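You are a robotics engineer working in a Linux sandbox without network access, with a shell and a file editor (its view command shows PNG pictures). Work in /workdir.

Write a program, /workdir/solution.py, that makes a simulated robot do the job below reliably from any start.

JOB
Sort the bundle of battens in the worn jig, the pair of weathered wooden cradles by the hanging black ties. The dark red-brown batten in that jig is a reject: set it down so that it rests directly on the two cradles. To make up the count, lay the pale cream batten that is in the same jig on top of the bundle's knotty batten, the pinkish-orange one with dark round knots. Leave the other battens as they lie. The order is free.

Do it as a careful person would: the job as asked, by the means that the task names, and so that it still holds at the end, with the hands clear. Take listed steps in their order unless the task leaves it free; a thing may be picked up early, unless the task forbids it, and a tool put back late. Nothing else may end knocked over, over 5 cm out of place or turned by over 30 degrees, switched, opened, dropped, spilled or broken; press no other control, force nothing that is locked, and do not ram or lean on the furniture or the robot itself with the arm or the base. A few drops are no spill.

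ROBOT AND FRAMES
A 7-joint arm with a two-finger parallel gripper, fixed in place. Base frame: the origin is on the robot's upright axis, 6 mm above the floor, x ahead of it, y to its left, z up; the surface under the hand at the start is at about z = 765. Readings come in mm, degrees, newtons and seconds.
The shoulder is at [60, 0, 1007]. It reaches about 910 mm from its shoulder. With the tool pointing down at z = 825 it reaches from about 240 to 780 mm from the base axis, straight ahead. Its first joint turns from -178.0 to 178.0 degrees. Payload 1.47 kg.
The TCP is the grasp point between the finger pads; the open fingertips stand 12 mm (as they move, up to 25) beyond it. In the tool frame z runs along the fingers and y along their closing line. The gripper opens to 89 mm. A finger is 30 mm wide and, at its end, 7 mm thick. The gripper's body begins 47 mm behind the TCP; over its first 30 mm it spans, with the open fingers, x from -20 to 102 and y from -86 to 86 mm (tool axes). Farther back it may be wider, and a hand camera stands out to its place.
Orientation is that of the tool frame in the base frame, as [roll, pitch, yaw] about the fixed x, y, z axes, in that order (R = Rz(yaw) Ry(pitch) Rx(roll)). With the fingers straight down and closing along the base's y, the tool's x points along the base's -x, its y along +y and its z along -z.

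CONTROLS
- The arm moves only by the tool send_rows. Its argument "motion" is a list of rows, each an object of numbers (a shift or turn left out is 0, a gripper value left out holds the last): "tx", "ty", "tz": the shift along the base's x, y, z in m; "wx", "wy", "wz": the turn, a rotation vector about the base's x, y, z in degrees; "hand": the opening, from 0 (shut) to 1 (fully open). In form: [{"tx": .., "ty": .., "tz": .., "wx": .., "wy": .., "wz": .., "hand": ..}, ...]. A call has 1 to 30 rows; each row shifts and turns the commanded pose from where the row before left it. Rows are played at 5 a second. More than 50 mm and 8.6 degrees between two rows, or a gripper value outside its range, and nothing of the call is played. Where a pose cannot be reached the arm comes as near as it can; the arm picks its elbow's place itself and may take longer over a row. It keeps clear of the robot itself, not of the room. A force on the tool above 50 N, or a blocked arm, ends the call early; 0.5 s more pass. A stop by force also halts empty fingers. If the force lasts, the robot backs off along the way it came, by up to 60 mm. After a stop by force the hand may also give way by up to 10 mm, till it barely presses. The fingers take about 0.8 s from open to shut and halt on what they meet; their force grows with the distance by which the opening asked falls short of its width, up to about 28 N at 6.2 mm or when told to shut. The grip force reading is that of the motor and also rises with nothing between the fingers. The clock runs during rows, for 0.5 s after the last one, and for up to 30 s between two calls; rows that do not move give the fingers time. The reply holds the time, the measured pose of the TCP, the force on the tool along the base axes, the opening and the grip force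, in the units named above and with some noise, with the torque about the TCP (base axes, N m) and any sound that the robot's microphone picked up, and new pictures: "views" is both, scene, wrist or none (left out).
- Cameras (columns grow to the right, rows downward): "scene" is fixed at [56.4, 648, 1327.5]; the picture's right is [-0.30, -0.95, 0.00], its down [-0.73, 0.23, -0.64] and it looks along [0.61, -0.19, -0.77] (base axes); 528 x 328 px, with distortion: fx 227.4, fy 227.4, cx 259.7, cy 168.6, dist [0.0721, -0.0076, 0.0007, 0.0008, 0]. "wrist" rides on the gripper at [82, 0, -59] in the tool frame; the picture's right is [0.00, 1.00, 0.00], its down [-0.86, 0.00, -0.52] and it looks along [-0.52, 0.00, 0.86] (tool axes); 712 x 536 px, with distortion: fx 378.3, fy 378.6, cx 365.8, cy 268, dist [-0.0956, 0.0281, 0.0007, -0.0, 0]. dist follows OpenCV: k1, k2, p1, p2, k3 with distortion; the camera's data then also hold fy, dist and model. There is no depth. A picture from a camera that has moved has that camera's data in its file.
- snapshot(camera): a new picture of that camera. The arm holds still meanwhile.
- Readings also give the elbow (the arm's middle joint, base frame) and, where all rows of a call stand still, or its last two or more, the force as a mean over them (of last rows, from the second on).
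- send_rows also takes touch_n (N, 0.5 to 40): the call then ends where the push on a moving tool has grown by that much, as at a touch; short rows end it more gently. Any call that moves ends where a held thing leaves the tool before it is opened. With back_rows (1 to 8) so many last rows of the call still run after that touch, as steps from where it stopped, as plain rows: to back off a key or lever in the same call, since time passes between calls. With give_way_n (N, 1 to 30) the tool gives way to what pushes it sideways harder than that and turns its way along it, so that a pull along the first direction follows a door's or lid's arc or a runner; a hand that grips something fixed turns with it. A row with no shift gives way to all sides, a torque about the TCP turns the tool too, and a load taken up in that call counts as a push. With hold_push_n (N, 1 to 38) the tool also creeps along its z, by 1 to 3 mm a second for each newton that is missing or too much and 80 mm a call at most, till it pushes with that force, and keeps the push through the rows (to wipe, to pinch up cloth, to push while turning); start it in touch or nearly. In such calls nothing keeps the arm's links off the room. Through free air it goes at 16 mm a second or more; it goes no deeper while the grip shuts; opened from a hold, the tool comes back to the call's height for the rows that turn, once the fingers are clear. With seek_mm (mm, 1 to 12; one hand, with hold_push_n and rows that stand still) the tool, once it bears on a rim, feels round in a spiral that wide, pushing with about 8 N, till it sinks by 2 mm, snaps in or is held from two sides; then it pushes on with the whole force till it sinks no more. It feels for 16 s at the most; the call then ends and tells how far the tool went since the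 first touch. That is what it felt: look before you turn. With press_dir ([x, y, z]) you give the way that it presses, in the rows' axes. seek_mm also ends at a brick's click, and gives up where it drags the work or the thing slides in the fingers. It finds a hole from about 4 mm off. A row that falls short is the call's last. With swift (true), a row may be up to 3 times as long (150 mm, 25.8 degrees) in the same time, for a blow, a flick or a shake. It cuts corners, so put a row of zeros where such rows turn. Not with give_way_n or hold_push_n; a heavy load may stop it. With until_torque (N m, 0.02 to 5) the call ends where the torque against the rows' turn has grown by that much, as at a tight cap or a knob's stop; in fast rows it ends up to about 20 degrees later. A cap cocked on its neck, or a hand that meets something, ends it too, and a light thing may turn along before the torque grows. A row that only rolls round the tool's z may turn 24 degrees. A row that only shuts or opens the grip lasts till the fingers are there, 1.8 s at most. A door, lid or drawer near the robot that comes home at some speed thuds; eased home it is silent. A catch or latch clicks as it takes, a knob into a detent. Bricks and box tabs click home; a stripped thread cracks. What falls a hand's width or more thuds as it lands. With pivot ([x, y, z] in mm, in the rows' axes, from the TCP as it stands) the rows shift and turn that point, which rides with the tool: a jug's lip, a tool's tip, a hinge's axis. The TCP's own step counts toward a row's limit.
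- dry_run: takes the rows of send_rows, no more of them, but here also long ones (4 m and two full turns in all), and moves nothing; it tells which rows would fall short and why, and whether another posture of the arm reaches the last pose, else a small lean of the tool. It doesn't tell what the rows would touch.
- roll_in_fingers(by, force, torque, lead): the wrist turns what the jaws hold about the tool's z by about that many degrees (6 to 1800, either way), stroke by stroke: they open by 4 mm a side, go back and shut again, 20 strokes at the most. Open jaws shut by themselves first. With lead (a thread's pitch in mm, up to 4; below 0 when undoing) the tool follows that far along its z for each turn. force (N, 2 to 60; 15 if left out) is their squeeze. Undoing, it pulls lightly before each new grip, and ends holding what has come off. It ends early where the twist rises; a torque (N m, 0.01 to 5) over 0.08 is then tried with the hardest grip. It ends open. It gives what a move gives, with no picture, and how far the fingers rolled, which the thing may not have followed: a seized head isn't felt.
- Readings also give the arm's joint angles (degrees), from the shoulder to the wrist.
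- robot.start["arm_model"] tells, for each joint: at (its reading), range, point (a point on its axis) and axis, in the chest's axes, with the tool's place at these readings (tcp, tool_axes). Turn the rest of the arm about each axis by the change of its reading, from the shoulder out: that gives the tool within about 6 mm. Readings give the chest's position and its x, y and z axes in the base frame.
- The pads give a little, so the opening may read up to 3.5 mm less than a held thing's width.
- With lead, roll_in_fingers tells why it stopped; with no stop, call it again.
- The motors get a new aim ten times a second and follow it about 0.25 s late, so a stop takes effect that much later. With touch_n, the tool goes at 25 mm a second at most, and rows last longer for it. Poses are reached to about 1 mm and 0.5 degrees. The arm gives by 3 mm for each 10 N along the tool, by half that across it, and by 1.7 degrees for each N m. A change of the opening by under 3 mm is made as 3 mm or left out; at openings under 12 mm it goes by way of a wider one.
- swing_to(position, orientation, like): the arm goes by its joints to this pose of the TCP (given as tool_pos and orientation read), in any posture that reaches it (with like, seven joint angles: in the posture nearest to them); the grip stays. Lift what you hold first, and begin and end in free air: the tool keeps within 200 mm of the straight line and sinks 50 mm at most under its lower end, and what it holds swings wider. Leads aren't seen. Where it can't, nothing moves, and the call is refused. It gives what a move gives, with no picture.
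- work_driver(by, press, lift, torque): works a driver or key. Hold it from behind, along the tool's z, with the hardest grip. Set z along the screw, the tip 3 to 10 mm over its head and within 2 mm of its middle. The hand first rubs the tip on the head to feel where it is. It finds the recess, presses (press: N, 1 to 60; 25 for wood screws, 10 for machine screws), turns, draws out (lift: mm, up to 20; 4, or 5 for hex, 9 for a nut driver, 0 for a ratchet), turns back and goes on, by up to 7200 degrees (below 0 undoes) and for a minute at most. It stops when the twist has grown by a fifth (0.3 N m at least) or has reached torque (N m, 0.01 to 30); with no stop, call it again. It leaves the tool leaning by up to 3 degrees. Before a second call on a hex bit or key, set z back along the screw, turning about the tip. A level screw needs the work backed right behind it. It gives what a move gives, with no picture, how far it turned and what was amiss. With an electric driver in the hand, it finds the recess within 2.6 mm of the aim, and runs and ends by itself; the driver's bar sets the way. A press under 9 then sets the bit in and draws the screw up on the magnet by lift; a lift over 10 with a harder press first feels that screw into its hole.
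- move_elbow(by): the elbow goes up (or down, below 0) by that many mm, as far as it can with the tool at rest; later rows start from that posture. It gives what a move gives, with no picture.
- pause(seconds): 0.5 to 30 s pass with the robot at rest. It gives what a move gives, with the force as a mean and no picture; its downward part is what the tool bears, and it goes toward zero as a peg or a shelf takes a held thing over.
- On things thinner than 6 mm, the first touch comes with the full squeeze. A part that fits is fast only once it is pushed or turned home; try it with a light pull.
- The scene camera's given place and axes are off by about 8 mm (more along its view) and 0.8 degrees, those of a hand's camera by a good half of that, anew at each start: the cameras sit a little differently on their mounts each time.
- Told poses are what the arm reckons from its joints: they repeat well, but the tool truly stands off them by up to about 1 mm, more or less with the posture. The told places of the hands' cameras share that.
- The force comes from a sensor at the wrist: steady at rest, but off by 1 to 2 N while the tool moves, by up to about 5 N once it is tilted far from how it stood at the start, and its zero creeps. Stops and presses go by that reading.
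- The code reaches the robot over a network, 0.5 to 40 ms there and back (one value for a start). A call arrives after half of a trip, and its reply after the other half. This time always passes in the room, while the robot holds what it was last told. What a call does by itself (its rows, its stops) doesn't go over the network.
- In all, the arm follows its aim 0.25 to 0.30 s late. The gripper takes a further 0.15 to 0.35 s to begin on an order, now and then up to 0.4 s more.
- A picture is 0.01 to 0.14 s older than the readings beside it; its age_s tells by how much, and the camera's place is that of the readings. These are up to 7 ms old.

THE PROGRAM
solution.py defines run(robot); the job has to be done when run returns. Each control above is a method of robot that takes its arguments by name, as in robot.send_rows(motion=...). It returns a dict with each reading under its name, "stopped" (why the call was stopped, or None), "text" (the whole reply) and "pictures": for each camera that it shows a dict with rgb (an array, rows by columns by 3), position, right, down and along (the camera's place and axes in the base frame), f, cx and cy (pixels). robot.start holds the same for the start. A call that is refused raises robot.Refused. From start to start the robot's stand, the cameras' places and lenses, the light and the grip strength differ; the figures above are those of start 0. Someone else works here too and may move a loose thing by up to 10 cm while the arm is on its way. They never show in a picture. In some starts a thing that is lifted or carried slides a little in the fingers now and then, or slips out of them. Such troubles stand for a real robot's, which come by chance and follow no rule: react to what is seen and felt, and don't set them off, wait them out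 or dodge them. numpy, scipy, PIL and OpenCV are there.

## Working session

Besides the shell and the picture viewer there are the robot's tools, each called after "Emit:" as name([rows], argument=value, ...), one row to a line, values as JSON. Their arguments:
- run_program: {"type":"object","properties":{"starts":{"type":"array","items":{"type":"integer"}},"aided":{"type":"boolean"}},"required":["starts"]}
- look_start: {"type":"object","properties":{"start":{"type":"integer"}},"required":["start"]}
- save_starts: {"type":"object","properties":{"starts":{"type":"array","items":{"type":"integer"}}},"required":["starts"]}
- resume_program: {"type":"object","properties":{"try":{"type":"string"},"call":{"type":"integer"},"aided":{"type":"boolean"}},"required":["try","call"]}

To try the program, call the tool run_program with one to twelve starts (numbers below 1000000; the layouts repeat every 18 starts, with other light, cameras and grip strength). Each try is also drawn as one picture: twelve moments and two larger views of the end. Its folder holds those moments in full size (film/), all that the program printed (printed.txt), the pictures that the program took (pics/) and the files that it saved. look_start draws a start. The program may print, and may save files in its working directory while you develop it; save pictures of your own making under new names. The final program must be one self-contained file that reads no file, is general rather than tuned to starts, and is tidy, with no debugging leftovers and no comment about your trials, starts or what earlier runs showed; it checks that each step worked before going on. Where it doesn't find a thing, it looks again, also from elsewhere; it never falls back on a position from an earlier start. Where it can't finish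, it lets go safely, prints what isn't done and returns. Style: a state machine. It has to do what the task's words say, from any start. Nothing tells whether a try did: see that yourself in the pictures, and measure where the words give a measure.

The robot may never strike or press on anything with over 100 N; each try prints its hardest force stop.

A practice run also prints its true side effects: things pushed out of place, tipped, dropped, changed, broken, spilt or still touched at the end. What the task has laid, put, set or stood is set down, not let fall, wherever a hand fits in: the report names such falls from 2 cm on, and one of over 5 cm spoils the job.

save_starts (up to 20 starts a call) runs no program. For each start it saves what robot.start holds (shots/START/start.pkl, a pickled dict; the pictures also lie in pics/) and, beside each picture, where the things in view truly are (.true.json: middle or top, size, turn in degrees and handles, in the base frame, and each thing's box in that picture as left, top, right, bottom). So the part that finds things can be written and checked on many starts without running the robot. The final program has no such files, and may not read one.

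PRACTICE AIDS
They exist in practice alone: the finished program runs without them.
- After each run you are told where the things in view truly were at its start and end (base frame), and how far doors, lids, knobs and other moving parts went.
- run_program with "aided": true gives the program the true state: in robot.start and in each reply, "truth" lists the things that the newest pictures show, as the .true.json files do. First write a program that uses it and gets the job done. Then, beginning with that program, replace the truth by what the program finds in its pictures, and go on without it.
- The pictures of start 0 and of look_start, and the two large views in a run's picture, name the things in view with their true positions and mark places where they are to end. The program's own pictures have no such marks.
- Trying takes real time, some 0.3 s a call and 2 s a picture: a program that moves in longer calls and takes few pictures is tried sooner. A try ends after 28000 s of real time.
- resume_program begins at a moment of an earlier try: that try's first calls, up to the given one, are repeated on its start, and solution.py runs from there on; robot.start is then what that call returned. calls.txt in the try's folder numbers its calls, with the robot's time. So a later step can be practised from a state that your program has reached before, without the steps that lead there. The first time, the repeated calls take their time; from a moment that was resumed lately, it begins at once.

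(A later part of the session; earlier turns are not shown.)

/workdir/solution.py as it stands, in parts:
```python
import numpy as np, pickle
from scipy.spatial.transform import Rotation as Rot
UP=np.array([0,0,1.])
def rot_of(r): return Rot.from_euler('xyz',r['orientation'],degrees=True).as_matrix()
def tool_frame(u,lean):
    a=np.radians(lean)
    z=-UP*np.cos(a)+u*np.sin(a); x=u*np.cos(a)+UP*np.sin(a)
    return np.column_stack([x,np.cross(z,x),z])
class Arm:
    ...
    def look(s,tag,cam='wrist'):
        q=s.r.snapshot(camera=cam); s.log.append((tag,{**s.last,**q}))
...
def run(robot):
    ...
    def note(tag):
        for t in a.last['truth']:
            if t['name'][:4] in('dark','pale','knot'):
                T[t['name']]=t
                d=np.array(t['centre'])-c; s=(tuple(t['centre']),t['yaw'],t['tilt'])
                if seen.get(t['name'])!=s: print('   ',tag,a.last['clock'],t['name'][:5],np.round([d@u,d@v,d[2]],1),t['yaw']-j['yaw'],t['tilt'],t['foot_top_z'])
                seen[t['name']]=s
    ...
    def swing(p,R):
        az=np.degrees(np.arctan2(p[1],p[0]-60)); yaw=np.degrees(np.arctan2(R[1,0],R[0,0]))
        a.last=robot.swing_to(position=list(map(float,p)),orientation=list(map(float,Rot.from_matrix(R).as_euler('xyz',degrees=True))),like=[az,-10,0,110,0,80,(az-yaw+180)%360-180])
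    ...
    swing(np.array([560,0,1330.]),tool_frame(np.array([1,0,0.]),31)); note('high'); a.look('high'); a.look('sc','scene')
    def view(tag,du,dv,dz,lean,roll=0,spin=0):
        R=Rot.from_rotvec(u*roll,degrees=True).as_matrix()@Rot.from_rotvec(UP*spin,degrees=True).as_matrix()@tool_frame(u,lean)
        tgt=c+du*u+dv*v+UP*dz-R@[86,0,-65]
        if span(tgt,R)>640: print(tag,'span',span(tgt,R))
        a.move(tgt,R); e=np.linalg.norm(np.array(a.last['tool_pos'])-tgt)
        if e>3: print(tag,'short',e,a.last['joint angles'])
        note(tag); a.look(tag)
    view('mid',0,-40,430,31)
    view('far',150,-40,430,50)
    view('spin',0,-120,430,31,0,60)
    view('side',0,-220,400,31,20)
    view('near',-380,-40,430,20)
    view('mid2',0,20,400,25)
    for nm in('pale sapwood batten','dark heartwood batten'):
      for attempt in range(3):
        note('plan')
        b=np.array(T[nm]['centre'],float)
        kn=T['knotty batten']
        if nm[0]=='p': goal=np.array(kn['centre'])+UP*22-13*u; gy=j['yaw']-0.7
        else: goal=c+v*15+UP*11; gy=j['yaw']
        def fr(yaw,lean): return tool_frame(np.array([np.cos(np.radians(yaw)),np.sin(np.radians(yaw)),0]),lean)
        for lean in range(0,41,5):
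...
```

Emit:
run_program(starts=[1,2,3,6,9,10], aided=true)

```text
start 1: the program ran to its end; ended at 94 s after 84 calls; force stops 0; side effects: none; picture: runs/005_start1/film.png
truly, at the start (base frame, mm): dark heartwood batten middle [658.0, 24.0, 881.0], turned -51.0 degrees; worn bundling jig top [696.0, 56.0, 826.0], turned -51.0 degrees; pale sapwood batten middle [747.0, 97.0, 837.0], turned -51.0 degrees; knotty batten middle [612.0, -29.0, 859.0], turned -52.0 degrees; bark splinter middle [543.0, 528.0, 768.0], turned -51.0 degrees; wooden batten middle [654.0, 24.0, 859.0], turned -52.0 degrees; wooden batten middle [636.0, -5.0, 859.0], turned -52.0 degrees; wooden batten middle [638.0, -8.0, 837.0], turned -52.0 degrees; wooden batten middle [666.0, 9.0, 837.0], turned -52.0 degrees; wooden batten middle [837.0, 322.0, 799.0], turned -55.0 degrees
truly, at the end (base frame, mm): dark heartwood batten middle [707.0, 66.0, 837.0], turned -51.0 degrees; worn bundling jig top [696.0, 56.0, 826.0], turned -51.0 degrees; pale sapwood batten middle [604.0, -20.0, 881.0], turned -52.0 degrees; knotty batten middle [613.0, -29.0, 859.0], turned -52.0 degrees
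, 82.1]
    touch 45.5 pale  [   1.2 -119.3   56. ] -1.0 0 [870.0, 893.0]
    touch 45.5 knott [  13.8 -118.    33. ] -1.0 0 [848.0, 870.0]
push t 47.4 uvz [  -6.5 -118.5   74. ] F [ 0.49  0.76 -3.6 ] M [-0.074  0.099  0.   ] 31.9 20.4 [-61.7, 39.7, 75.0, 107.3, -47.3, 66.4, 82.1]
    push 47.4 pale  [   1.2 -119.3   55. ] -1.0 0 [870.0, 892.0]
    push 47.4 knott [  13.2 -118.8   33. ] -1.0 0 [848.0, 870.0]
push t 49.3 uvz [  -6.5 -118.5   74. ] F [0.1  0.44 0.3 ] M [-0.138  0.099  0.04 ] 31.9 20.5 [-61.7, 39.7, 75.0, 107.3, -47.3, 66.4, 82.1]
    push 49.3 knott [  13.8 -118.    33. ] -1.0 0 [848.0, 870.0]
open t 52.2 uvz [  -6.7 -119.    74. ] F [-0.04  0.42  0.1 ] M [-0.07  -0.007  0.   ] 51.5 0.1 [-61.7, 39.6, 75.0, 107.3, -47.2, 66.4, 82.0]
lean 0
at grip t 61.9 uvz [  1.5 -49.2  71.7] F [0.   0.64 0.3 ] M [-0.094  0.011 -0.01 ] 55.7 0.1 [-43.9, 49.4, 67.4, 87.2, -46.7, 75.2, 80.0]
lift t 66.2 uvz [  0.6 -49.4  79.3] F [-0.04  0.42 -5.5 ] M [-0.083 -0.023 -0.02 ] 31.9 21.1 [-44.6, 49.7, 68.9, 86.7, -46.9, 76.3, 80.0]
    lift 66.2 dark  [ -0.5 -49.8  63. ] 0.0 0 [875.0, 903.0]
up t 68.5 uvz [  0.8 -50.5 106.5] F [ 0.22  0.59 -5.7 ] M [-0.095  0.026 -0.02 ] 31.9 21.1 [-44.3, 47.6, 69.7, 84.6, -45.0, 79.1, 78.6]
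    up 68.5 dark  [ -0.3 -51.2  90. ] 0.0 0 [905.0, 928.0]
across t 71.5 uvz [ -0.5  15.4 105.2] F [ 0.27  0.81 -5.2 ] M [-0.125  0.037 -0.01 ] 31.9 20.8 [-27.8, 54.2, 62.9, 66.0, -46.6, 83.9, 78.0]
    across 71.5 dark  [-1.6 15.5 86. ] 0.0 0 [900.0, 923.0]
low t 74.4 uvz [ 0.2 15.2 36.8] F [ 0.14  0.66 -5.2 ] M [-0.094  0.011  0.   ] 31.9 21.1 [-29.2, 58.8, 61.3, 71.2, -50.0, 77.4, 80.1]
    low 74.4 dark  [-0.8 14.8 17. ] 0.0 0 [827.0, 859.0]
stopped stopped in row 6: the force on the tool changed by as much as was asked; the commanded pose now lies on the row's line, as far along as the tool got
touch t 77.3 uvz [ 0.7 15.6 31.4] F [-0.2  -0.09 -5.1 ] M [-0.001 -0.128 -0.02 ] 31.9 20.6 [-29.1, 58.9, 60.8, 71.6, -50.2, 76.6, 80.3]
    touch 77.3 dark  [-0.2 15.6 12. ] 0.0 0 [826.0, 849.0]
push t 79.2 uvz [ 0.2 15.5 31.3] F [-0.16 -0.51 -2.8 ] M [-0.011 -0.094 -0.04 ] 31.9 21.1 [-29.1, 58.9, 60.8, 71.8, -50.2, 76.5, 80.4]
    push 79.2 dark  [-0.8 14.8 11. ] 0.0 0 [826.0, 848.0]
push t 81.1 uvz [ 0.3 15.2 31.3] F [-0.8   0.13 -0.1 ] M [-0.063 -0.078 -0.04 ] 31.9 20.6 [-29.2, 58.8, 60.8, 71.9, -50.2, 76.4, 80.3]
open t 84.2 uvz [ 0.3 15.  31.1] F [ 0.08  0.58 -0.1 ] M [-0.087  0.019 -0.01 ] 51.5 0.1 [-29.2, 58.8, 60.7, 71.8, -50.1, 76.5, 80.3]

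start 2: the program ran to its end; ended at 93 s after 84 calls; force stops 0; side effects: none; picture: runs/005_start2/film.png
truly, at the start (base frame, mm): dark heartwood batten middle [584.0, 58.0, 880.0], turned -39.0 degrees; worn bundling jig top [616.0, 96.0, 825.0], turned -39.0 degrees; pale sapwood batten middle [657.0, 146.0, 836.0], turned -39.0 degrees; knotty batten middle [551.0, -4.0, 858.0], turned -40.0 degrees; wooden batten middle [569.0, 24.0, 858.0], turned -40.0 degrees; wooden batten middle [548.0, -1.0, 836.0], turned -40.0 degrees; wooden batten middle [581.0, 56.0, 858.0], turned -40.0 degrees; wooden batten middle [595.0, 45.0, 836.0], turned -40.0 degrees
truly, at the end (base frame, mm): dark heartwood batten middle [625.0, 108.0, 836.0], turned -39.0 degrees; worn bundling jig top [616.0, 96.0, 825.0], turned -39.0 degrees; pale sapwood batten middle [542.0, 5.0, 880.0], turned -39.0 degrees; knotty batten middle [551.0, -4.0, 858.0], turned -40.0 degrees
 tool got
touch t 45.7 uvz [  -0.9 -118.7   72.4] F [-0.27  0.17 -5.6 ] M [-0.024 -0.097 -0.03 ] 32.0 25.9 [-39.0, 8.6, 40.7, 120.9, -7.0, 52.6, 45.3]
    touch 45.7 pale  [  -1.  -117.9   55. ] 0.0 0 [869.0, 891.0]
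push t 47.5 uvz [  -0.7 -118.6   72.1] F [-0.63  0.14 -3.4 ] M [-0.012 -0.113 -0.02 ] 32.0 26.2 [-39.0, 8.7, 40.7, 121.0, -7.0, 52.5, 45.3]
push t 49.4 uvz [  -0.7 -118.6   72.1] F [-0.58 -0.08 -0.5 ] M [-0.007 -0.07  -0.01 ] 32.0 26.0 [-39.0, 8.7, 40.7, 121.0, -7.0, 52.5, 45.3]
open t 52.4 uvz [  -0.7 -118.5   72.1] F [-0.33  0.25 -0.3 ] M [-0.033 -0.039  0.   ] 51.7 0.0 [-38.9, 8.8, 40.6, 120.9, -7.1, 52.6, 45.4]
    open 52.4 pale  [  -0.2 -117.3   55. ] 0.0 0 [869.0, 891.0]
lean 0
at grip t 62.0 uvz [ -1.  -49.5  72.2] F [-0.46  0.4   0.  ] M [-0.056 -0.058 -0.01 ] 55.6 0.1 [-34.9, 20.5, 45.6, 109.5, -17.3, 57.0, 57.2]
lift t 66.0 uvz [ -1.1 -49.5  79.5] F [-0.41  0.18 -5.7 ] M [-0.028 -0.061  0.   ] 32.0 25.9 [-35.0, 19.7, 45.8, 109.2, -16.8, 57.8, 56.7]
    lift 66.0 dark  [ -0.8 -48.3  62. ] 1.0 0 [872.0, 902.0]
up t 68.2 uvz [ -0.6 -49.6 106.1] F [-0.28  0.03 -6.  ] M [ 0.002 -0.05  -0.01 ] 32.0 25.7 [-35.3, 17.8, 46.3, 106.7, -14.6, 61.7, 55.4]
    up 68.2 dark  [ -0.2 -49.   89. ] 0.0 0 [901.0, 926.0]
across t 71.1 uvz [  0.3  15.3 105.6] F [-0.06  0.08 -5.8 ] M [-0.001 -0.014  0.   ] 32.0 26.1 [-25.4, 28.9, 45.0, 93.4, -21.8, 67.1, 63.6]
    across 71.1 dark  [ 0.2 15.6 86. ] 0.0 0 [898.0, 924.0]
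low t 74.0 uvz [-0.9 14.6 36.4] F [-0.18 -0.41 -5.2 ] M [ 0.075 -0.029 -0.01 ] 32.0 25.7 [-23.8, 33.0, 41.5, 98.9, -25.0, 57.8, 65.8]
    low 74.0 dark  [-0.6 15.  16. ] 0.0 0 [830.0, 853.0]
stopped stopped in row 5: the force on the tool changed by as much as was asked; the commanded pose now lies on the row's line, as far along as the tool got
touch t 76.8 uvz [-0.8 15.2 31.1] F [-0.33 -0.39 -5.9 ] M [ 0.053 -0.034  0.   ] 32.0 25.6 [-23.5, 33.4, 41.1, 99.1, -25.3, 57.1, 66.0]
    touch 76.8 dark  [-0.4 16.4 11. ] 0.0 0 [825.0, 847.0]
push t 78.6 uvz [-0.1 14.9 31. ] F [ 0.22 -0.59 -3.2 ] M [0.021 0.069 0.07 ] 32.0 25.9 [-23.5, 33.5, 41.0, 99.0, -25.3, 57.1, 65.9]
    push 78.6 dark  [ 0.2 15.6 11. ] 0.0 0 [825.0, 847.0]
push t 80.5 uvz [-0.1 14.9 31. ] F [ 0.21 -0.73  0.1 ] M [0.078 0.205 0.07 ] 32.0 26.1 [-23.4, 33.5, 41.0, 99.0, -25.3, 57.1, 65.9]
open t 83.4 uvz [-0.4 14.7 31.1] F [-0.61 -0.36 -0.2 ] M [ 0.061 -0.092 -0.01 ] 51.7 0.0 [-23.4, 33.4, 41.0, 99.1, -25.3, 57.1, 65.9]
    open 83.4 dark  [-0.6 15.  11. ] 0.0 0 [825.0, 847.0]

start 3: the program ran to its end; ended at 95 s after 84 calls; force stops 0; side effects: none; picture: runs/005_start3/film.png
truly, at the start (base frame, mm): dark heartwood batten middle [687.0, 101.0, 884.0], turned -46.0 degrees; worn bundling jig top [723.0, 136.0, 829.0], turned -46.0 degrees; pale sapwood batten middle [770.0, 181.0, 840.0], turned -46.0 degrees; knotty batten middle [646.0, 44.0, 862.0], turned -47.0 degrees; wooden batten middle [644.0, 47.0, 840.0], turned -47.0 degrees; wooden batten middle [668.0, 70.0, 862.0], turned -47.0 degrees; wooden batten middle [684.0, 100.0, 862.0], turned -47.0 degrees; wooden batten middle [670.0, 67.0, 840.0], turned -47.0 degrees; wooden batten middle [696.0, 87.0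, 840.0], turned -47.0 degrees
truly, at the end (base frame, mm): dark heartwood batten middle [732.0, 146.0, 840.0], turned -46.0 degrees; pale sapwood batten middle [636.0, 54.0, 884.0], turned -46.0 degrees; knotty batten middle [646.0, 44.0, 862.0], turned -47.0 degrees
d pose now lies on the row's line, as far along as the tool got
touch t 45.4 uvz [ -28.1 -119.1   74.5] F [ 0.28  0.29 -5.1 ] M [-0.038  0.148 -0.02 ] 31.9 27.6 [-43.9, 31.2, 66.2, 109.8, -55.9, 60.2, 94.3]
    touch 45.4 pale  [  -0.8 -118.8   55. ] 0.0 0 [873.0, 896.0]
push t 47.2 uvz [ -29.4 -119.1   74.1] F [ 0.05  0.92 -1.8 ] M [0.048 0.107 0.12 ] 31.9 28.0 [-44.0, 31.1, 66.3, 110.0, -55.9, 60.0, 94.4]
    push 47.2 pale  [  -1.4 -119.5   55. ] 0.0 0 [873.0, 895.0]
push t 49.1 uvz [ -29.4 -119.1   74.1] F [ 0.21 -0.07  0.1 ] M [-0.002  0.099  0.08 ] 31.9 27.4 [-43.8, 31.1, 66.2, 109.9, -55.9, 60.2, 94.3]
open t 51.9 uvz [ -29.5 -119.4   74.3] F [-0.07 -0.07  0.3 ] M [ 0.021  0.007 -0.01 ] 51.7 0.1 [-43.9, 31.0, 66.2, 110.0, -55.8, 60.1, 94.3]
lean 0
at grip t 63.2 uvz [  1.2 -50.2  71.8] F [ 0.36 -0.35  0.2 ] M [0.056 0.058 0.   ] 55.6 0.3 [-28.2, 53.4, 62.5, 74.1, -46.3, 79.2, 78.3]
lift t 67.0 uvz [  0.2 -50.3  79.6] F [-0.21 -0.22 -5.7 ] M [ 0.036 -0.049  0.01 ] 31.9 27.5 [-29.2, 53.0, 63.9, 74.7, -46.8, 79.3, 78.7]
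    lift 67.0 dark  [ -1.2 -50.2  63. ] 0.0 1 [878.0, 906.0]
up t 69.2 uvz [-1.000e-01 -5.040e+01  1.057e+02] F [ 0.15 -0.28 -5.8 ] M [ 0.056  0.015 -0.01 ] 31.9 27.6 [-27.9, 51.5, 64.0, 71.5, -45.1, 82.7, 77.5]
    up 69.2 dark  [ -1.2 -50.2  89. ] 0.0 0 [904.0, 932.0]
across t 72.2 uvz [  0.   15.3 106.2] F [ 0.01 -0.57 -5.4 ] M [ 0.078 -0.006  0.   ] 31.9 27.4 [-7.1, 61.8, 56.6, 41.8, -47.5, 91.5, 72.4]
    across 72.2 dark  [-1.7 15.5 89. ] 0.0 1 [903.0, 934.0]
low t 75.2 uvz [-0.7 15.4 36. ] F [ 0.15 -0.28 -5.6 ] M [0.056 0.015 0.   ] 31.9 28.3 [-12.4, 64.9, 58.1, 52.8, -50.6, 82.9, 76.5]
    low 75.2 dark  [-1.7 15.5 19. ] 0.0 0 [836.0, 860.0]
stopped stopped in row 8: the force on the tool changed by as much as was asked; the commanded pose now lies on the row's line, as far along as the tool got
touch t 78.4 uvz [ 0.5 14.5 28. ] F [-0.34 -0.64 -5.2 ] M [0.083 0.086 0.02 ] 31.9 27.8 [-13.1, 64.9, 57.6, 54.4, -50.6, 81.4, 76.9]
    touch 78.4 dark  [-1.  14.8 11. ] 0.0 0 [829.0, 851.0]
push t 80.2 uvz [ 0.5 14.5 28. ] F [ 0.42  0.15 -2.6 ] M [0.047 0.163 0.08 ] 31.9 28.1 [-13.1, 65.0, 57.6, 54.3, -50.6, 81.4, 76.8]
push t 82.1 uvz [ 0.5 14.5 27.9] F [ 0.77  0.65 -0.1 ] M [0.048 0.107 0.03 ] 31.9 28.0 [-13.0, 65.0, 57.6, 54.2, -50.6, 81.5, 76.8]
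open t 85.2 uvz [ 0.3 13.9 27.9] F [ 0.22 -0.35  0.3 ] M [0.049 0.022 0.   ] 51.7 0.2 [-13.2, 64.8, 57.5, 54.6, -50.5, 81.3, 76.9]
    open 85.2 dark  [-0.9 13.4 11. ] 0.0 0 [829.0, 851.0]

start 6: the program ran to its end; ended at 96 s after 84 calls; force stops 0; side effects: none; picture: runs/005_start6/film.png
truly, at the start (base frame, mm): dark heartwood batten middle [729.0, 111.0, 885.0], turned -45.0 degrees; worn bundling jig top [764.0, 147.0, 830.0], turned -45.0 degrees; pale sapwood batten middle [810.0, 193.0, 841.0], turned -45.0 degrees; knotty batten middle [689.0, 53.0, 863.0], turned -46.0 degrees; wooden batten middle [687.0, 56.0, 841.0], turned -46.0 degrees; wooden batten middle [710.0, 79.0, 863.0], turned -46.0 degrees; wooden batten middle [713.0, 77.0, 841.0], turned -46.0 degrees; wooden batten middle [725.0, 110.0, 863.0], turned -46.0 degrees
truly, at the end (base frame, mm): dark heartwood batten middle [775.0, 158.0, 841.0], turned -45.0 degrees; worn bundling jig top [764.0, 147.0, 830.0], turned -45.0 degrees; pale sapwood batten middle [679.0, 61.0, 885.0], turned -46.0 degrees; knotty batten middle [689.0, 53.0, 863.0], turned -46.0 degrees
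nged by as much as was asked; the commanded pose now lies on the row's line, as far along as the tool got
touch t 47.0 uvz [ -43.8 -119.8   75.5] F [-0.21 -0.78 -3.2 ] M [0.049 0.29  0.08 ] 31.9 28.2 [35.0, 20.0, -19.6, 110.6, -39.9, 40.6, 92.0]
    touch 47.0 pale  [   0.7 -120.9   55. ] -1.0 0 [874.0, 896.0]
push t 48.8 uvz [ -43.9 -119.7   75.5] F [ 0.49 -0.35 -3.  ] M [ 0.057 -0.226 -0.25 ] 31.9 27.7 [35.1, 20.0, -19.6, 110.6, -39.9, 40.6, 92.1]
push t 50.7 uvz [ -43.9 -119.6   75.4] F [ 0.64 -0.07  2.4 ] M [ 0.092 -0.219 -0.28 ] 31.9 27.8 [35.2, 20.0, -19.7, 110.7, -40.2, 40.5, 92.4]
open t 54.0 uvz [ -44.1 -119.9   75.3] F [ 0.07 -0.21  0.2 ] M [0.028 0.028 0.03 ] 51.5 0.0 [35.3, 20.0, -19.8, 110.8, -40.5, 40.5, 92.8]
lean 10
at grip t 64.5 uvz [-13.8 -49.9  74.5] F [ 0.28 -0.    0.  ] M [-0.014  0.042  0.01 ] 55.5 0.0 [18.6, 39.1, -8.2, 74.0, -3.4, 61.7, 58.7]
lift t 67.9 uvz [-13.5 -49.7  82.6] F [ 0.28 -0.   -5.5 ] M [-0.014  0.099 -0.06 ] 31.9 28.1 [18.7, 38.9, -8.4, 72.9, -3.5, 63.0, 59.2]
    lift 67.9 dark  [  0.7 -50.2  63. ] 0.0 0 [881.0, 905.0]
up t 70.3 uvz [-13.9 -50.  107.6] F [-0.07 -0.07 -5.5 ] M [0.    0.071 0.   ] 31.9 27.9 [18.7, 38.1, -8.5, 70.2, -3.6, 66.6, 58.6]
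    up 70.3 dark  [ -0.  -49.5  88. ] 0.0 0 [906.0, 931.0]
across t 73.2 uvz [-14.1  14.6 108.2] F [ 0.07 -0.21 -5.4 ] M [0.014 0.099 0.   ] 31.9 28.1 [17.8, 64.6, -7.1, 23.5, -2.4, 87.1, 59.8]
    across 73.2 dark  [ 0.  14.1 89. ] 0.0 0 [906.0, 932.0]
low t 76.1 uvz [-14.6  15.3  38. ] F [ 0.07  0.07 -5.7 ] M [-0.021  0.078 -0.02 ] 31.9 27.8 [19.0, 57.9, -6.9, 47.2, -2.9, 70.1, 61.7]
    low 76.1 dark  [-0.7 14.8 19. ] 0.0 0 [837.0, 861.0]
stopped stopped in row 7: the force on the tool changed by as much as was asked; the commanded pose now lies on the row's line, as far along as the tool got
touch t 79.1 uvz [-14.1  15.1  30.8] F [ 0.49 -0.21 -5.  ] M [ 0.007  0.064 -0.04 ] 31.9 27.7 [19.0, 58.0, -6.9, 48.3, -3.0, 68.9, 61.5]
    touch 79.1 dark  [-0.7 14.8 11. ] 0.0 0 [830.0, 852.0]
push t 81.0 uvz [-14.1  15.2  30.8] F [-0.14 -0.14 -3.3 ] M [0.042 0.014 0.   ] 31.9 27.6 [19.0, 58.0, -6.8, 48.3, -3.0, 68.8, 61.4]
    push 81.0 dark  [ 0.  15.6 11. ] 0.0 0 [830.0, 852.0]
push t 82.9 uvz [-14.1  15.1  30.8] F [ 0.07  0.64 -0.9 ] M [-0.042 -0.014 -0.05 ] 31.9 28.4 [19.0, 58.0, -6.8, 48.4, -2.9, 68.7, 61.4]
open t 86.2 uvz [-14.1  15.1  30.8] F [-0.07 -0.07  0.  ] M [ 0.007 -0.007  0.01 ] 51.5 0.0 [19.0, 58.1, -6.8, 48.2, -2.9, 68.8, 61.4]
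far_end span 652.3951418994424

start 9: the program ran to its end; ended at 92 s after 84 calls; force stops 0; side effects: none; picture: runs/005_start9/film.png
truly, at the start (base frame, mm): dark heartwood batten middle [534.0, 176.0, 875.0], turned -38.0 degrees; worn bundling jig top [565.0, 215.0, 820.0], turned -38.0 degrees; pale sapwood batten middle [606.0, 266.0, 831.0], turned -38.0 degrees; knotty batten middle [502.0, 115.0, 853.0], turned -39.0 degrees; wooden batten middle [531.0, 175.0, 853.0], turned -39.0 degrees; wooden batten middle [519.0, 142.0, 853.0], turned -39.0 degrees; bark splinter middle [313.0, 643.0, 762.0], turned -38.0 degrees; wooden batten middle [546.0, 163.0, 831.0], turned -39.0 degrees; wooden batten middle [522.0, 140.0, 831.0], turned -39.0 degrees; wooden batten middle [645.0, 505.0, 792.0], turned -42.0 degrees; wooden batten middle [499.0, 117.0, 831.0], turned -39.0 degrees
truly, at the end (base frame, mm): dark heartwood batten middle [574.0, 226.0, 831.0], turned -38.0 degrees; pale sapwood batten middle [492.0, 123.0, 875.0], turned -39.0 degrees; knotty batten middle [502.0, 115.0, 853.0], turned -39.0 degrees
on the row's line, as far along as the tool got
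touch t 45.7 uvz [  -1.1 -117.7   76.2] F [ 0.32  0.25 -5.4 ] M [-0.039  0.033  0.   ] 32.0 23.3 [-87.6, -4.6, 102.7, 128.0, 5.7, 51.1, 50.4]
    touch 45.7 pale  [  -1.7 -118.1   55. ] -1.0 0 [864.0, 887.0]
push t 47.6 uvz [  -0.3 -117.2   75.8] F [-0.21  0.6  -2.2 ] M [-0.034 -0.103 -0.05 ] 32.0 23.4 [-88.1, -5.4, 103.1, 127.8, 6.7, 51.1, 49.6]
    push 47.6 pale  [  -0.9 -117.4   55. ] -1.0 0 [864.0, 886.0]
push t 49.5 uvz [  -0.3 -117.2   75.8] F [ 0.17  0.26 -0.1 ] M [-0.033  0.025  0.   ] 32.0 23.1 [-88.2, -5.4, 103.1, 127.8, 6.7, 51.1, 49.5]
open t 52.4 uvz [-1.000e-01 -1.173e+02  7.580e+01] F [0.08 0.06 0.2 ] M [-0.026  0.017  0.   ] 51.6 0.2 [-88.2, -5.7, 103.1, 127.7, 6.9, 51.3, 49.4]
lean 0
at grip t 62.1 uvz [ -1.3 -49.   72.1] F [0.1 0.2 0.1] M [-0.026  0.017  0.   ] 55.6 0.1 [-107.6, -19.6, 123.9, 115.0, 19.7, 55.3, 44.0]
lift t 66.1 uvz [ -0.4 -49.9  79.8] F [ 0.16  0.12 -5.3 ] M [-0.011  0.03   0.   ] 32.0 23.2 [-107.3, -18.9, 123.2, 114.5, 19.3, 56.5, 44.2]
    lift 66.1 dark  [  0.2 -50.6  63. ] 0.0 0 [868.0, 897.0]
up t 68.4 uvz [  0.3 -49.9 105.9] F [ 0.1  0.2 -5.4] M [-0.033  0.025  0.   ] 32.0 23.2 [-105.1, -16.9, 120.7, 112.2, 16.6, 60.2, 46.1]
    up 68.4 dark  [  1. -50.  89.] 0.0 0 [897.0, 920.0]
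across t 71.3 uvz [ -0.5  15.1 106. ] F [ 0.1  0.2 -5.6] M [-0.033  0.025 -0.01 ] 32.0 22.4 [-112.8, -28.7, 127.5, 97.9, 24.6, 65.6, 45.8]
    across 71.3 dark  [ 0.3 14.2 89. ] 0.0 0 [895.0, 922.0]
low t 74.2 uvz [-0.  15.3 35.7] F [-0.04  0.22 -5.5 ] M [-0.03  -0.011 -0.01 ] 32.0 22.8 [-115.3, -34.1, 131.4, 102.1, 29.9, 57.7, 42.3]
    low 74.2 dark  [ 1.1 14.8 18. ] 0.0 0 [826.0, 851.0]
stopped stopped in row 7: the force on the tool changed by as much as was asked; the commanded pose now lies on the row's line, as far along as the tool got
touch t 77.2 uvz [ 0.6 15.5 28.4] F [ 0.1  0.2 -5.1] M [-0.03  -0.011 -0.02 ] 32.0 23.0 [-115.4, -35.0, 131.6, 102.3, 30.7, 57.0, 41.8]
    touch 77.2 dark  [ 1.1 14.8 11. ] 0.0 0 [820.0, 842.0]
push t 79.1 uvz [ 0.2 15.1 28.2] F [ 0.99  0.52 -3.1 ] M [ 0.02 -0.01 -0.02] 32.0 23.2 [-115.3, -34.9, 131.6, 102.6, 30.8, 56.8, 41.8]
push t 81.0 uvz [ 0.2 15.1 28.2] F [ 0.43  0.59 -0.6 ] M [-0.002 -0.078  0.01 ] 32.0 22.9 [-115.3, -34.9, 131.6, 102.6, 30.8, 56.8, 41.8]
open t 83.9 uvz [ 0.  15.1 28.4] F [0.3  0.11 0.2 ] M [-0.015  0.052  0.   ] 51.6 0.0 [-115.2, -35.0, 131.4, 102.4, 30.8, 57.0, 41.8]
    open 83.9 dark  [ 0.3 14.2 11. ] 0.0 0 [820.0, 842.0]

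start 10: the program ran to its end; ended at 94 s after 84 calls; force stops 0; side effects: none; picture: runs/005_start10/film.png
truly, at the start (base frame, mm): dark heartwood batten middle [418.0, -458.0, 889.0], turned -88.0 degrees; worn bundling jig top [468.0, -456.0, 834.0], turned -88.0 degrees; pale sapwood batten middle [533.0, -454.0, 845.0], turned -88.0 degrees; knotty batten middle [350.0, -473.0, 867.0], turned -89.0 degrees; wooden batten middle [415.0, -456.0, 867.0], turned -89.0 degrees; wooden batten middle [383.0, -469.0, 867.0], turned -89.0 degrees; wooden batten middle [416.0, -475.0, 845.0], turned -89.0 degrees; wooden batten middle [383.0, -472.0, 845.0], turned -89.0 degrees; wooden batten middle [350.0, -469.0, 845.0], turned -89.0 degrees; wooden batten middle [702.0, -411.0, 807.0], turned -91.0 degrees; wooden batten middle [740.0, -328.0, 807.0], turned -92.0 degrees; wooden batten middle [688.0, -503.0, 785.0], turned -91.0 degrees; wooden batten middle [749.0, -476.0, 785.0], turned -91.0 degrees
truly, at the end (base frame, mm): dark heartwood batten middle [484.0, -455.0, 845.0], turned -87.0 degrees; worn bundling jig top [468.0, -456.0, 834.0], turned -88.0 degrees; pale sapwood batten middle [350.0, -460.0, 889.0], turned -88.0 degrees; knotty batten middle [350.0, -473.0, 867.0], turned -89.0 degrees
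 tool changed by as much as was asked; the commanded pose now lies on the row's line, as far along as the tool got
touch t 46.1 uvz [  -0.  -118.4   75.8] F [-0.01 -0.2  -5.2 ] M [ 0.017 -0.081 -0.02 ] 31.9 27.7 [-92.5, 21.3, 39.3, 104.4, -15.4, 59.7, 41.5]
    touch 46.1 pale  [-1.000e-01 -1.181e+02  5.500e+01] 0.0 0 [878.0, 901.0]
push t 47.9 uvz [  -0.3 -119.    75.6] F [-0.42 -0.49 -3.1 ] M [ 0.017 -0.081  0.02 ] 31.9 27.7 [-92.6, 21.2, 39.3, 104.6, -15.3, 59.6, 41.4]
push t 49.7 uvz [  -0.3 -119.    75.6] F [-0.52 -0.48 -0.2 ] M [ 0.017 -0.081  0.03 ] 31.9 27.8 [-92.5, 21.2, 39.2, 104.6, -15.3, 59.6, 41.4]
open t 52.4 uvz [  -0.5 -119.1   75.6] F [-0.01 -0.2   0.3 ] M [ 0.02  -0.011  0.01 ] 51.7 0.0 [-92.5, 21.1, 39.2, 104.6, -15.3, 59.6, 41.3]
lean 0
at grip t 62.0 uvz [  0.6 -49.8  72. ] F [0.  0.  0.4] M [-0.   -0.01  0.  ] 55.7 0.1 [-85.1, 30.4, 41.1, 94.1, -21.8, 63.8, 49.7]
lift t 66.3 uvz [  0.7 -50.2  79.6] F [-0.3  -0.09 -5.5 ] M [ 0.009 -0.04  -0.01 ] 31.9 28.2 [-85.1, 29.8, 41.1, 93.5, -21.2, 64.7, 49.5]
    lift 66.3 dark  [  0.3 -50.   62. ] 0.0 0 [885.0, 907.0]
up t 68.5 uvz [-1.00e-01 -5.00e+01  1.06e+02] F [ 0.09 -0.2  -5.3 ] M [ 0.02   0.009 -0.01 ] 31.9 27.7 [-84.9, 28.2, 41.3, 91.1, -19.6, 68.2, 48.6]
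    up 68.5 dark  [ -0.7 -50.   89. ] 0.0 0 [912.0, 934.0]
across t 71.3 uvz [ -0.2  14.7 106.2] F [-0.01 -0.3  -5.5 ] M [ 0.04  -0.011  0.   ] 31.9 27.9 [-74.9, 37.3, 40.3, 77.7, -24.1, 73.6, 54.1]
    across 71.3 dark  [-0.5 15.  89. ] 0.0 0 [911.0, 935.0]
low t 74.2 uvz [ 0.  15.3 36.1] F [-0.  -0.1 -5.5] M [ 0.02  -0.011 -0.01 ] 31.9 28.0 [-75.6, 41.1, 39.2, 83.9, -27.1, 64.7, 56.2]
    low 74.2 dark  [-0.4 16.  16. ] 0.0 0 [837.0, 864.0]
stopped stopped in row 6: the force on the tool changed by as much as was asked; the commanded pose now lies on the row's line, as far along as the tool got
touch t 77.0 uvz [ 0.3 15.3 30.6] F [-0.1 -0.1 -5.1] M [ 0.009 -0.03   0.   ] 31.9 27.5 [-75.3, 41.4, 38.7, 84.3, -27.3, 63.9, 56.3]
    touch 77.0 dark  [-0.4 16.  11. ] 0.0 0 [834.0, 856.0]
push t 78.9 uvz [ 0.4 15.4 30.6] F [ 0.1  0.1 -2.7] M [-0.011 -0.02   0.01 ] 31.9 27.8 [-75.3, 41.4, 38.7, 84.2, -27.3, 64.0, 56.3]
push t 80.7 uvz [ 0.4 15.3 30.6] F [ 0.08 -0.5   0.8 ] M [-0.061  0.272  0.16 ] 31.9 28.2 [-75.3, 41.4, 38.6, 84.2, -27.3, 63.9, 56.3]
open t 83.8 uvz [ 0.2 15.1 30.6] F [-0.31 -0.29  0.4 ] M [ 0.039 -0.041  0.   ] 51.7 0.1 [-75.3, 41.3, 38.6, 84.3, -27.2, 63.9, 56.3]
    open 83.8 dark  [-0.4 16.  11. ] 1.0 0 [834.0, 856.0]
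```

```bash
cd /workdir; for s in 1 6 9; do echo == $s; grep -v stopped runs/005_start$s/printed.txt | head -22 | cut -c1-150; done; for s in 2 3 10; do echo == $s;  grep -E '^    (start|high|mid|far|spin|side|near|plan|over)|short|span' runs/005_start$s/printed.txt; done
```

```text
== 1
    start 0.0 dark  [  1.  -49.7  55. ] 0.0 0 [870.0, 892.0]
    start 0.0 pale  [ 0.2 65.4 11. ] 0.0 0 [826.0, 848.0]
    start 0.0 knott [  13.2 -118.8   33. ] -1.0 0 [848.0, 870.0]
lean 5
at grip t 28.6 uvz [-7.3 65.7 29.5] F [-0.06  0.56  0.3 ] M [-0.092 -0.003 -0.01 ] 56.0 0.1 [-17.6, 63.2, 57.5, 59.4, -54.9, 78.7, 82.0]
lift t 32.0 uvz [-6.6 65.8 37.1] F [ 0.16  0.51 -5.7 ] M [-0.084  0.055 -0.01 ] 31.9 21.0 [-17.4, 62.6, 57.5, 58.7, -54.3, 79.5, 81.5]
    lift 32.0 pale  [ 0.9 66.2 19. ] 0.0 0 [833.0, 857.0]
up t 34.9 uvz [ -7.4  65.3 107.4] F [-0.18  0.41 -5.6 ] M [-0.073  0.021 -0.01 ] 31.9 20.9 [-14.1, 58.6, 57.2, 51.4, -51.0, 86.7, 78.1]
    up 34.9 pale  [ 0.2 65.4 89. ] 0.0 0 [901.0, 930.0]
across t 40.2 uvz [  -6.3 -118.7  107.2] F [ 0.17  0.37 -5.1 ] M [-0.057  0.072 -0.01 ] 31.9 21.3 [-63.3, 38.4, 78.7, 104.7, -45.1, 70.6, 80.5]
    across 40.2 pale  [   1.2 -119.3   89. ] -1.0 0 [902.0, 927.0]
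low t 42.6 uvz [  -7.  -119.1   81.1] F [-0.26  0.47 -5.1 ] M [-0.066  0.014  0.   ] 31.9 21.8 [-62.1, 39.6, 76.0, 106.6, -46.6, 67.7, 81.6]
    low 42.6 pale  [  -0.2 -119.5   62. ] -1.0 0 [872.0, 904.0]
touch t 45.5 uvz [  -6.6 -118.6   74.2] F [ 0.08  0.58 -5.2 ] M [-0.089  0.033 -0.01 ] 31.9 20.8 [-61.8, 39.7, 75.1, 107.3, -47.3, 66.4, 82.1]
    touch 45.5 pale  [   1.2 -119.3   56. ] -1.0 0 [870.0, 893.0]
    touch 45.5 knott [  13.8 -118.    33. ] -1.0 0 [848.0, 870.0]
push t 47.4 uvz [  -6.5 -118.5   74. ] F [ 0.49  0.76 -3.6 ] M [-0.074  0.099  0.   ] 31.9 20.4 [-61.7, 39.7, 75.0, 107.3, -47.3, 66.4, 82.1]
    push 47.4 pale  [   1.2 -119.3   55. ] -1.0 0 [870.0, 892.0]
    push 47.4 knott [  13.2 -118.8   33. ] -1.0 0 [848.0, 870.0]
push t 49.3 uvz [  -6.5 -118.5   74. ] F [0.1  0.44 0.3 ] M [-0.138  0.099  0.04 ] 31.9 20.5 [-61.7, 39.7, 75.0, 107.3, -47.3, 66.4, 82.1]
    push 49.3 knott [  13.8 -118.    33. ] -1.0 0 [848.0, 870.0]
open t 52.2 uvz [  -6.7 -119.    74. ] F [-0.04  0.42  0.1 ] M [-0.07  -0.007  0.   ] 51.5 0.1 [-61.7, 39.6, 75.0, 107.3, -47.2, 66.4, 82.0]
== 6
    start 0.0 dark  [  0.7 -50.2  55. ] 0.0 0 [874.0, 896.0]
    start 0.0 pale  [ 0.  65.1 11. ] 0.0 0 [830.0, 852.0]
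    start 0.0 knott [  13.4 -119.5   33. ] -1.0 0 [852.0, 874.0]
far span 652.3951418994424
spin short 3.217052916018625 [38.5, -1.9, -34.4, 99.0, 5.6, 52.0, -13.4]
mid2 span 680.8003187733705
mid2 short 108.81750044708177 [33.6, 47.2, -3.4, 22.6, -21.0, 103.7, 70.1]
lean 35
at grip t 29.0 uvz [-44.2  64.6  31.6] F [ 0.07 -0.21  0.1 ] M [0.021 0.035 0.03 ] 56.1 0.0 [32.0, 59.3, -12.9, 53.1, -25.8, 59.0, 82.8]
lift t 32.6 uvz [-44.3  64.8  38.9] F [ 0.49  0.64 -5.5 ] M [-0.057  0.255 -0.08 ] 31.9 28.2 [31.9, 58.9, -12.7, 52.6, -25.5, 59.9, 82.2]
    lift 32.6 pale  [ 0.  65.1 19. ] 0.0 0 [835.0, 862.0]
up t 35.6 uvz [-44.7  64.6 110.6] F [ 0.14 -0.   -6.  ] M [0.   0.24 0.  ] 31.9 28.3 [31.9, 56.0, -12.9, 46.5, -24.3, 67.5, 78.5]
    up 35.6 pale  [-0.7 64.3 91. ] 0.0 0 [908.0, 933.0]
across t 40.7 uvz [ -43.6 -119.4  110.6] F [ 0.28 -0.28 -5.8 ] M [0.028 0.269 0.03 ] 31.9 27.9 [34.8, 16.9, -18.9, 108.8, -37.2, 44.6, 87.4]
    across 40.7 pale  [  -0.  -120.2   90. ] -1.0 0 [904.0, 936.0]
low t 43.8 uvz [ -43.  -119.2   84.9] F [ 0.35  0.07 -5.6 ] M [-0.007  0.276  0.01 ] 31.9 28.6 [34.7, 19.0, -19.3, 110.3, -38.8, 41.1, 90.5]
    low 43.8 pale  [   1.4 -120.2   65. ] -1.0 0 [881.0, 909.0]
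touch t 47.0 uvz [ -43.8 -119.8   75.5] F [-0.21 -0.78 -3.2 ] M [0.049 0.29  0.08 ] 31.9 28.2 [35.0, 20.0, -19.6, 110.6, -39.9, 40.6, 92.0]
    touch 47.0 pale  [   0.7 -120.9   55. ] -1.0 0 [874.0, 896.0]
push t 48.8 uvz [ -43.9 -119.7   75.5] F [ 0.49 -0.35 -3.  ] M [ 0.057 -0.226 -0.25 ] 31.9 27.7 [35.1, 20.0, -19.6, 110.6, -39.9, 40.6, 92.1]
push t 50.7 uvz [ -43.9 -119.6   75.4] F [ 0.64 -0.07  2.4 ] M [ 0.092 -0.219 -0.28 ] 31.9 27.8 [35.2, 20.0, -19.7, 110.7, -40.2, 40.5, 92.4]
open t 54.0 uvz [ -44.1 -119.9   75.3] F [ 0.07 -0.21  0.2 ] M [0.028 0.028 0.03 ] 51.5 0.0 [35.3, 20.0, -19.8, 110.8, -40.5, 40.5, 92.8]
== 9
    start 0.0 dark  [ -0.4 -49.8  55. ] 0.0 0 [864.0, 886.0]
    start 0.0 pale  [ 0.9 65.4 11. ] 0.0 0 [820.0, 842.0]
    start 0.0 knott [  11.9 -117.6   33. ] -1.0 0 [842.0, 864.0]
lean 0
at grip t 28.9 uvz [ 0.8 65.1 28.1] F [-0.04  0.22  0.2 ] M [-0.028  0.003  0.   ] 56.0 0.2 [-117.5, -44.2, 131.1, 89.3, 35.8, 63.2, 43.4]
lift t 32.9 uvz [ 0.8 64.9 34.9] F [ 0.22  0.04 -5.4 ] M [-0.011  0.03  -0.01 ] 32.0 23.0 [-117.6, -43.7, 130.8, 88.8, 35.7, 64.2, 43.0]
    lift 32.9 pale  [ 0.1 64.8 18. ] 0.0 0 [823.0, 853.0]
up t 35.8 uvz [  1.5  66.  106.8] F [ 0.1  0.2 -5.4] M [-0.028  0.003  0.   ] 32.0 23.0 [-117.2, -39.4, 128.0, 83.4, 31.5, 72.5, 45.8]
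    up 35.8 pale  [ 0.9 65.4 89. ] 0.0 0 [898.0, 921.0]
across t 40.8 uvz [  -2.2 -117.6  107.1] F [ 0.24  0.18 -5.5 ] M [-0.032  0.089  0.06 ] 32.0 22.9 [-88.5, 5.4, 105.9, 125.4, -6.4, 56.3, 59.7]
    across 40.8 pale  [  -3.1 -117.9   86. ] -1.0 0 [892.0, 920.0]
low t 43.2 uvz [  -0.5 -117.4   80.3] F [ 0.22  0.04 -5.4 ] M [-0.004  0.022 -0.01 ] 32.0 22.8 [-87.4, -3.8, 102.7, 127.5, 4.6, 51.7, 51.2]
    low 43.2 pale  [  -1.7 -118.1   59. ] -1.0 0 [867.0, 892.0]
touch t 45.7 uvz [  -1.1 -117.7   76.2] F [ 0.32  0.25 -5.4 ] M [-0.039  0.033  0.   ] 32.0 23.3 [-87.6, -4.6, 102.7, 128.0, 5.7, 51.1, 50.4]
    touch 45.7 pale  [  -1.7 -118.1   55. ] -1.0 0 [864.0, 887.0]
push t 47.6 uvz [  -0.3 -117.2   75.8] F [-0.21  0.6  -2.2 ] M [-0.034 -0.103 -0.05 ] 32.0 23.4 [-88.1, -5.4, 103.1, 127.8, 6.7, 51.1, 49.6]
    push 47.6 pale  [  -0.9 -117.4   55. ] -1.0 0 [864.0, 886.0]
push t 49.5 uvz [  -0.3 -117.2   75.8] F [ 0.17  0.26 -0.1 ] M [-0.033  0.025  0.   ] 32.0 23.1 [-88.2, -5.4, 103.1, 127.8, 6.7, 51.1, 49.5]
open t 52.4 uvz [-1.000e-01 -1.173e+02  7.580e+01] F [0.08 0.06 0.2 ] M [-0.026  0.017  0.   ] 51.6 0.2 [-88.2, -5.7, 103.1, 127.7, 6.9, 51.3, 49.4]
lean 0
at grip t 62.1 uvz [ -1.3 -49.   72.1] F [0.1 0.2 0.1] M [-0.026  0.017  0.   ] 55.6 0.1 [-107.6, -19.6, 123.9, 115.0, 19.7, 55.3, 44.0]
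lift t 66.1 uvz [ -0.4 -49.9  79.8] F [ 0.16  0.12 -5.3 ] M [-0.011  0.03   0.   ] 32.0 23.2 [-107.3, -18.9, 123.2, 114.5, 19.3, 56.5, 44.2]
== 2
    start 0.0 dark  [ -1.  -49.7  55. ] 0.0 0 [869.0, 891.0]
    start 0.0 pale  [ 0.4 64.7 11. ] 0.0 0 [825.0, 847.0]
    start 0.0 knott [  12.4 -118.6   33. ] -1.0 0 [847.0, 869.0]
== 3
    start 0.0 dark  [  0.2 -50.2  55. ] 0.0 0 [873.0, 895.0]
    start 0.0 pale  [ 0.3 65.1 11. ] 0.0 0 [829.0, 851.0]
    start 0.0 knott [  12.7 -119.3   33. ] -1.0 0 [851.0, 873.0]
mid2 span 646.7048872174399
== 10
    start 0.0 dark  [  0.3 -50.   55. ] 0.0 0 [878.0, 900.0]
    start 0.0 pale  [ 0.3 65.  11. ] 0.0 0 [834.0, 856.0]
    start 0.0 knott [  12.9 -118.5   33. ] -1.0 0 [856.0, 878.0]
```

View /workdir/runs/005_start6/film.png

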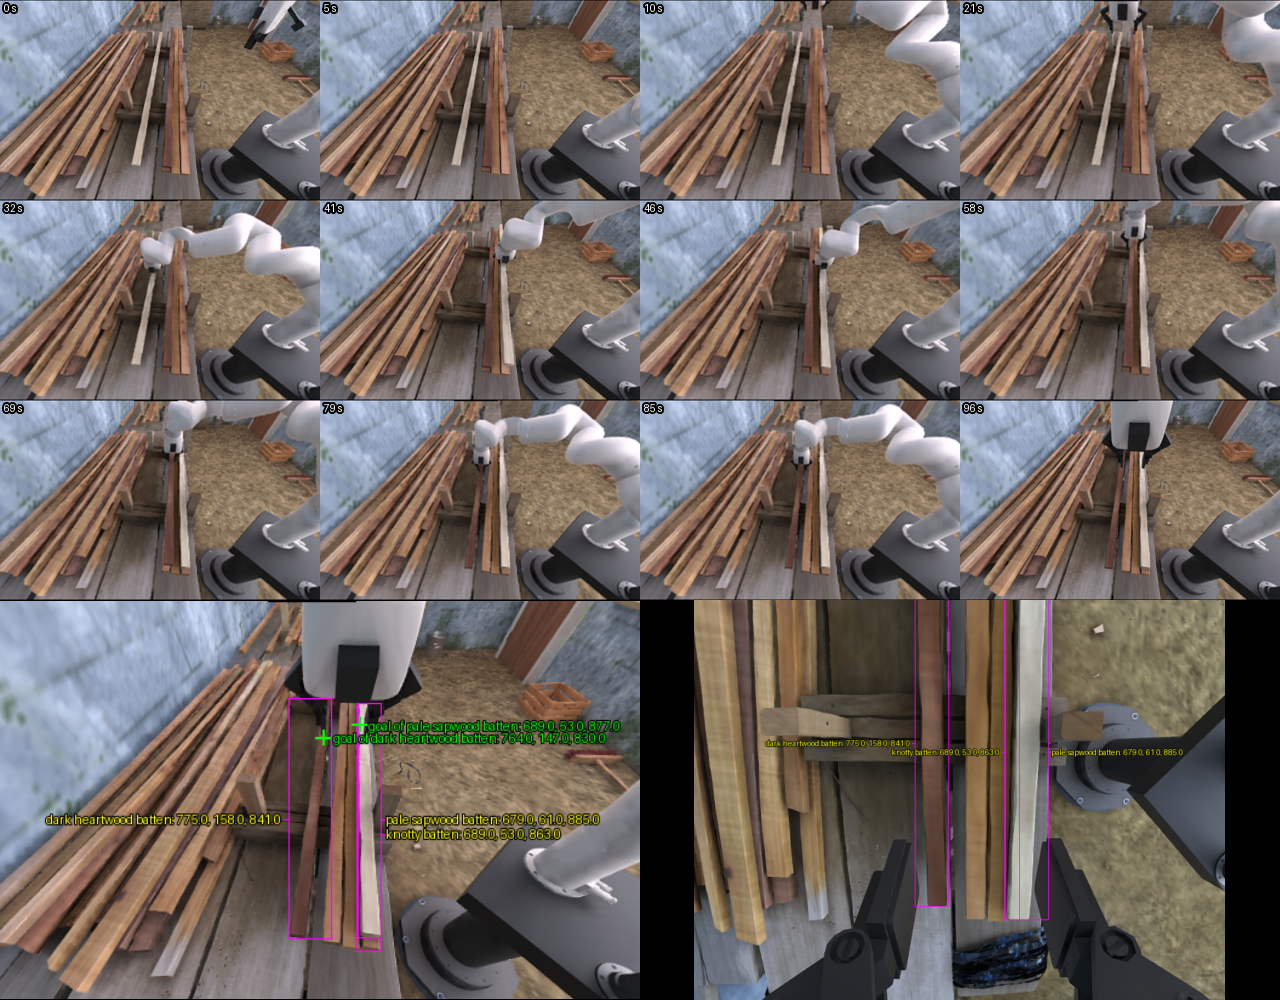

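```bash
cd /workdir; python3 - <<'E'
s=open('solution.py').read()
s=s.replace("import numpy as np, pickle","import numpy as np, pickle\n_f=open('notes.txt','w')\ndef print(*a): _f.write(' '.join(map(str,a))+'\\n'); _f.flush()")
s=s.replace("    view('mid2',0,20,400,25)\n","    swing(c-60*v+UP*230,tool_frame(u,15)); note('swing'); a.look('mid2')\n")
s=s.replace("    view('mid',0,-40,430,31)\n","    swing(c-40*v+UP*320-40*u,tool_frame(u,31)); view('mid',0,-40,430,31)\n")
open('solution.py','w').write(s)
E
```

```text
(no output)
```

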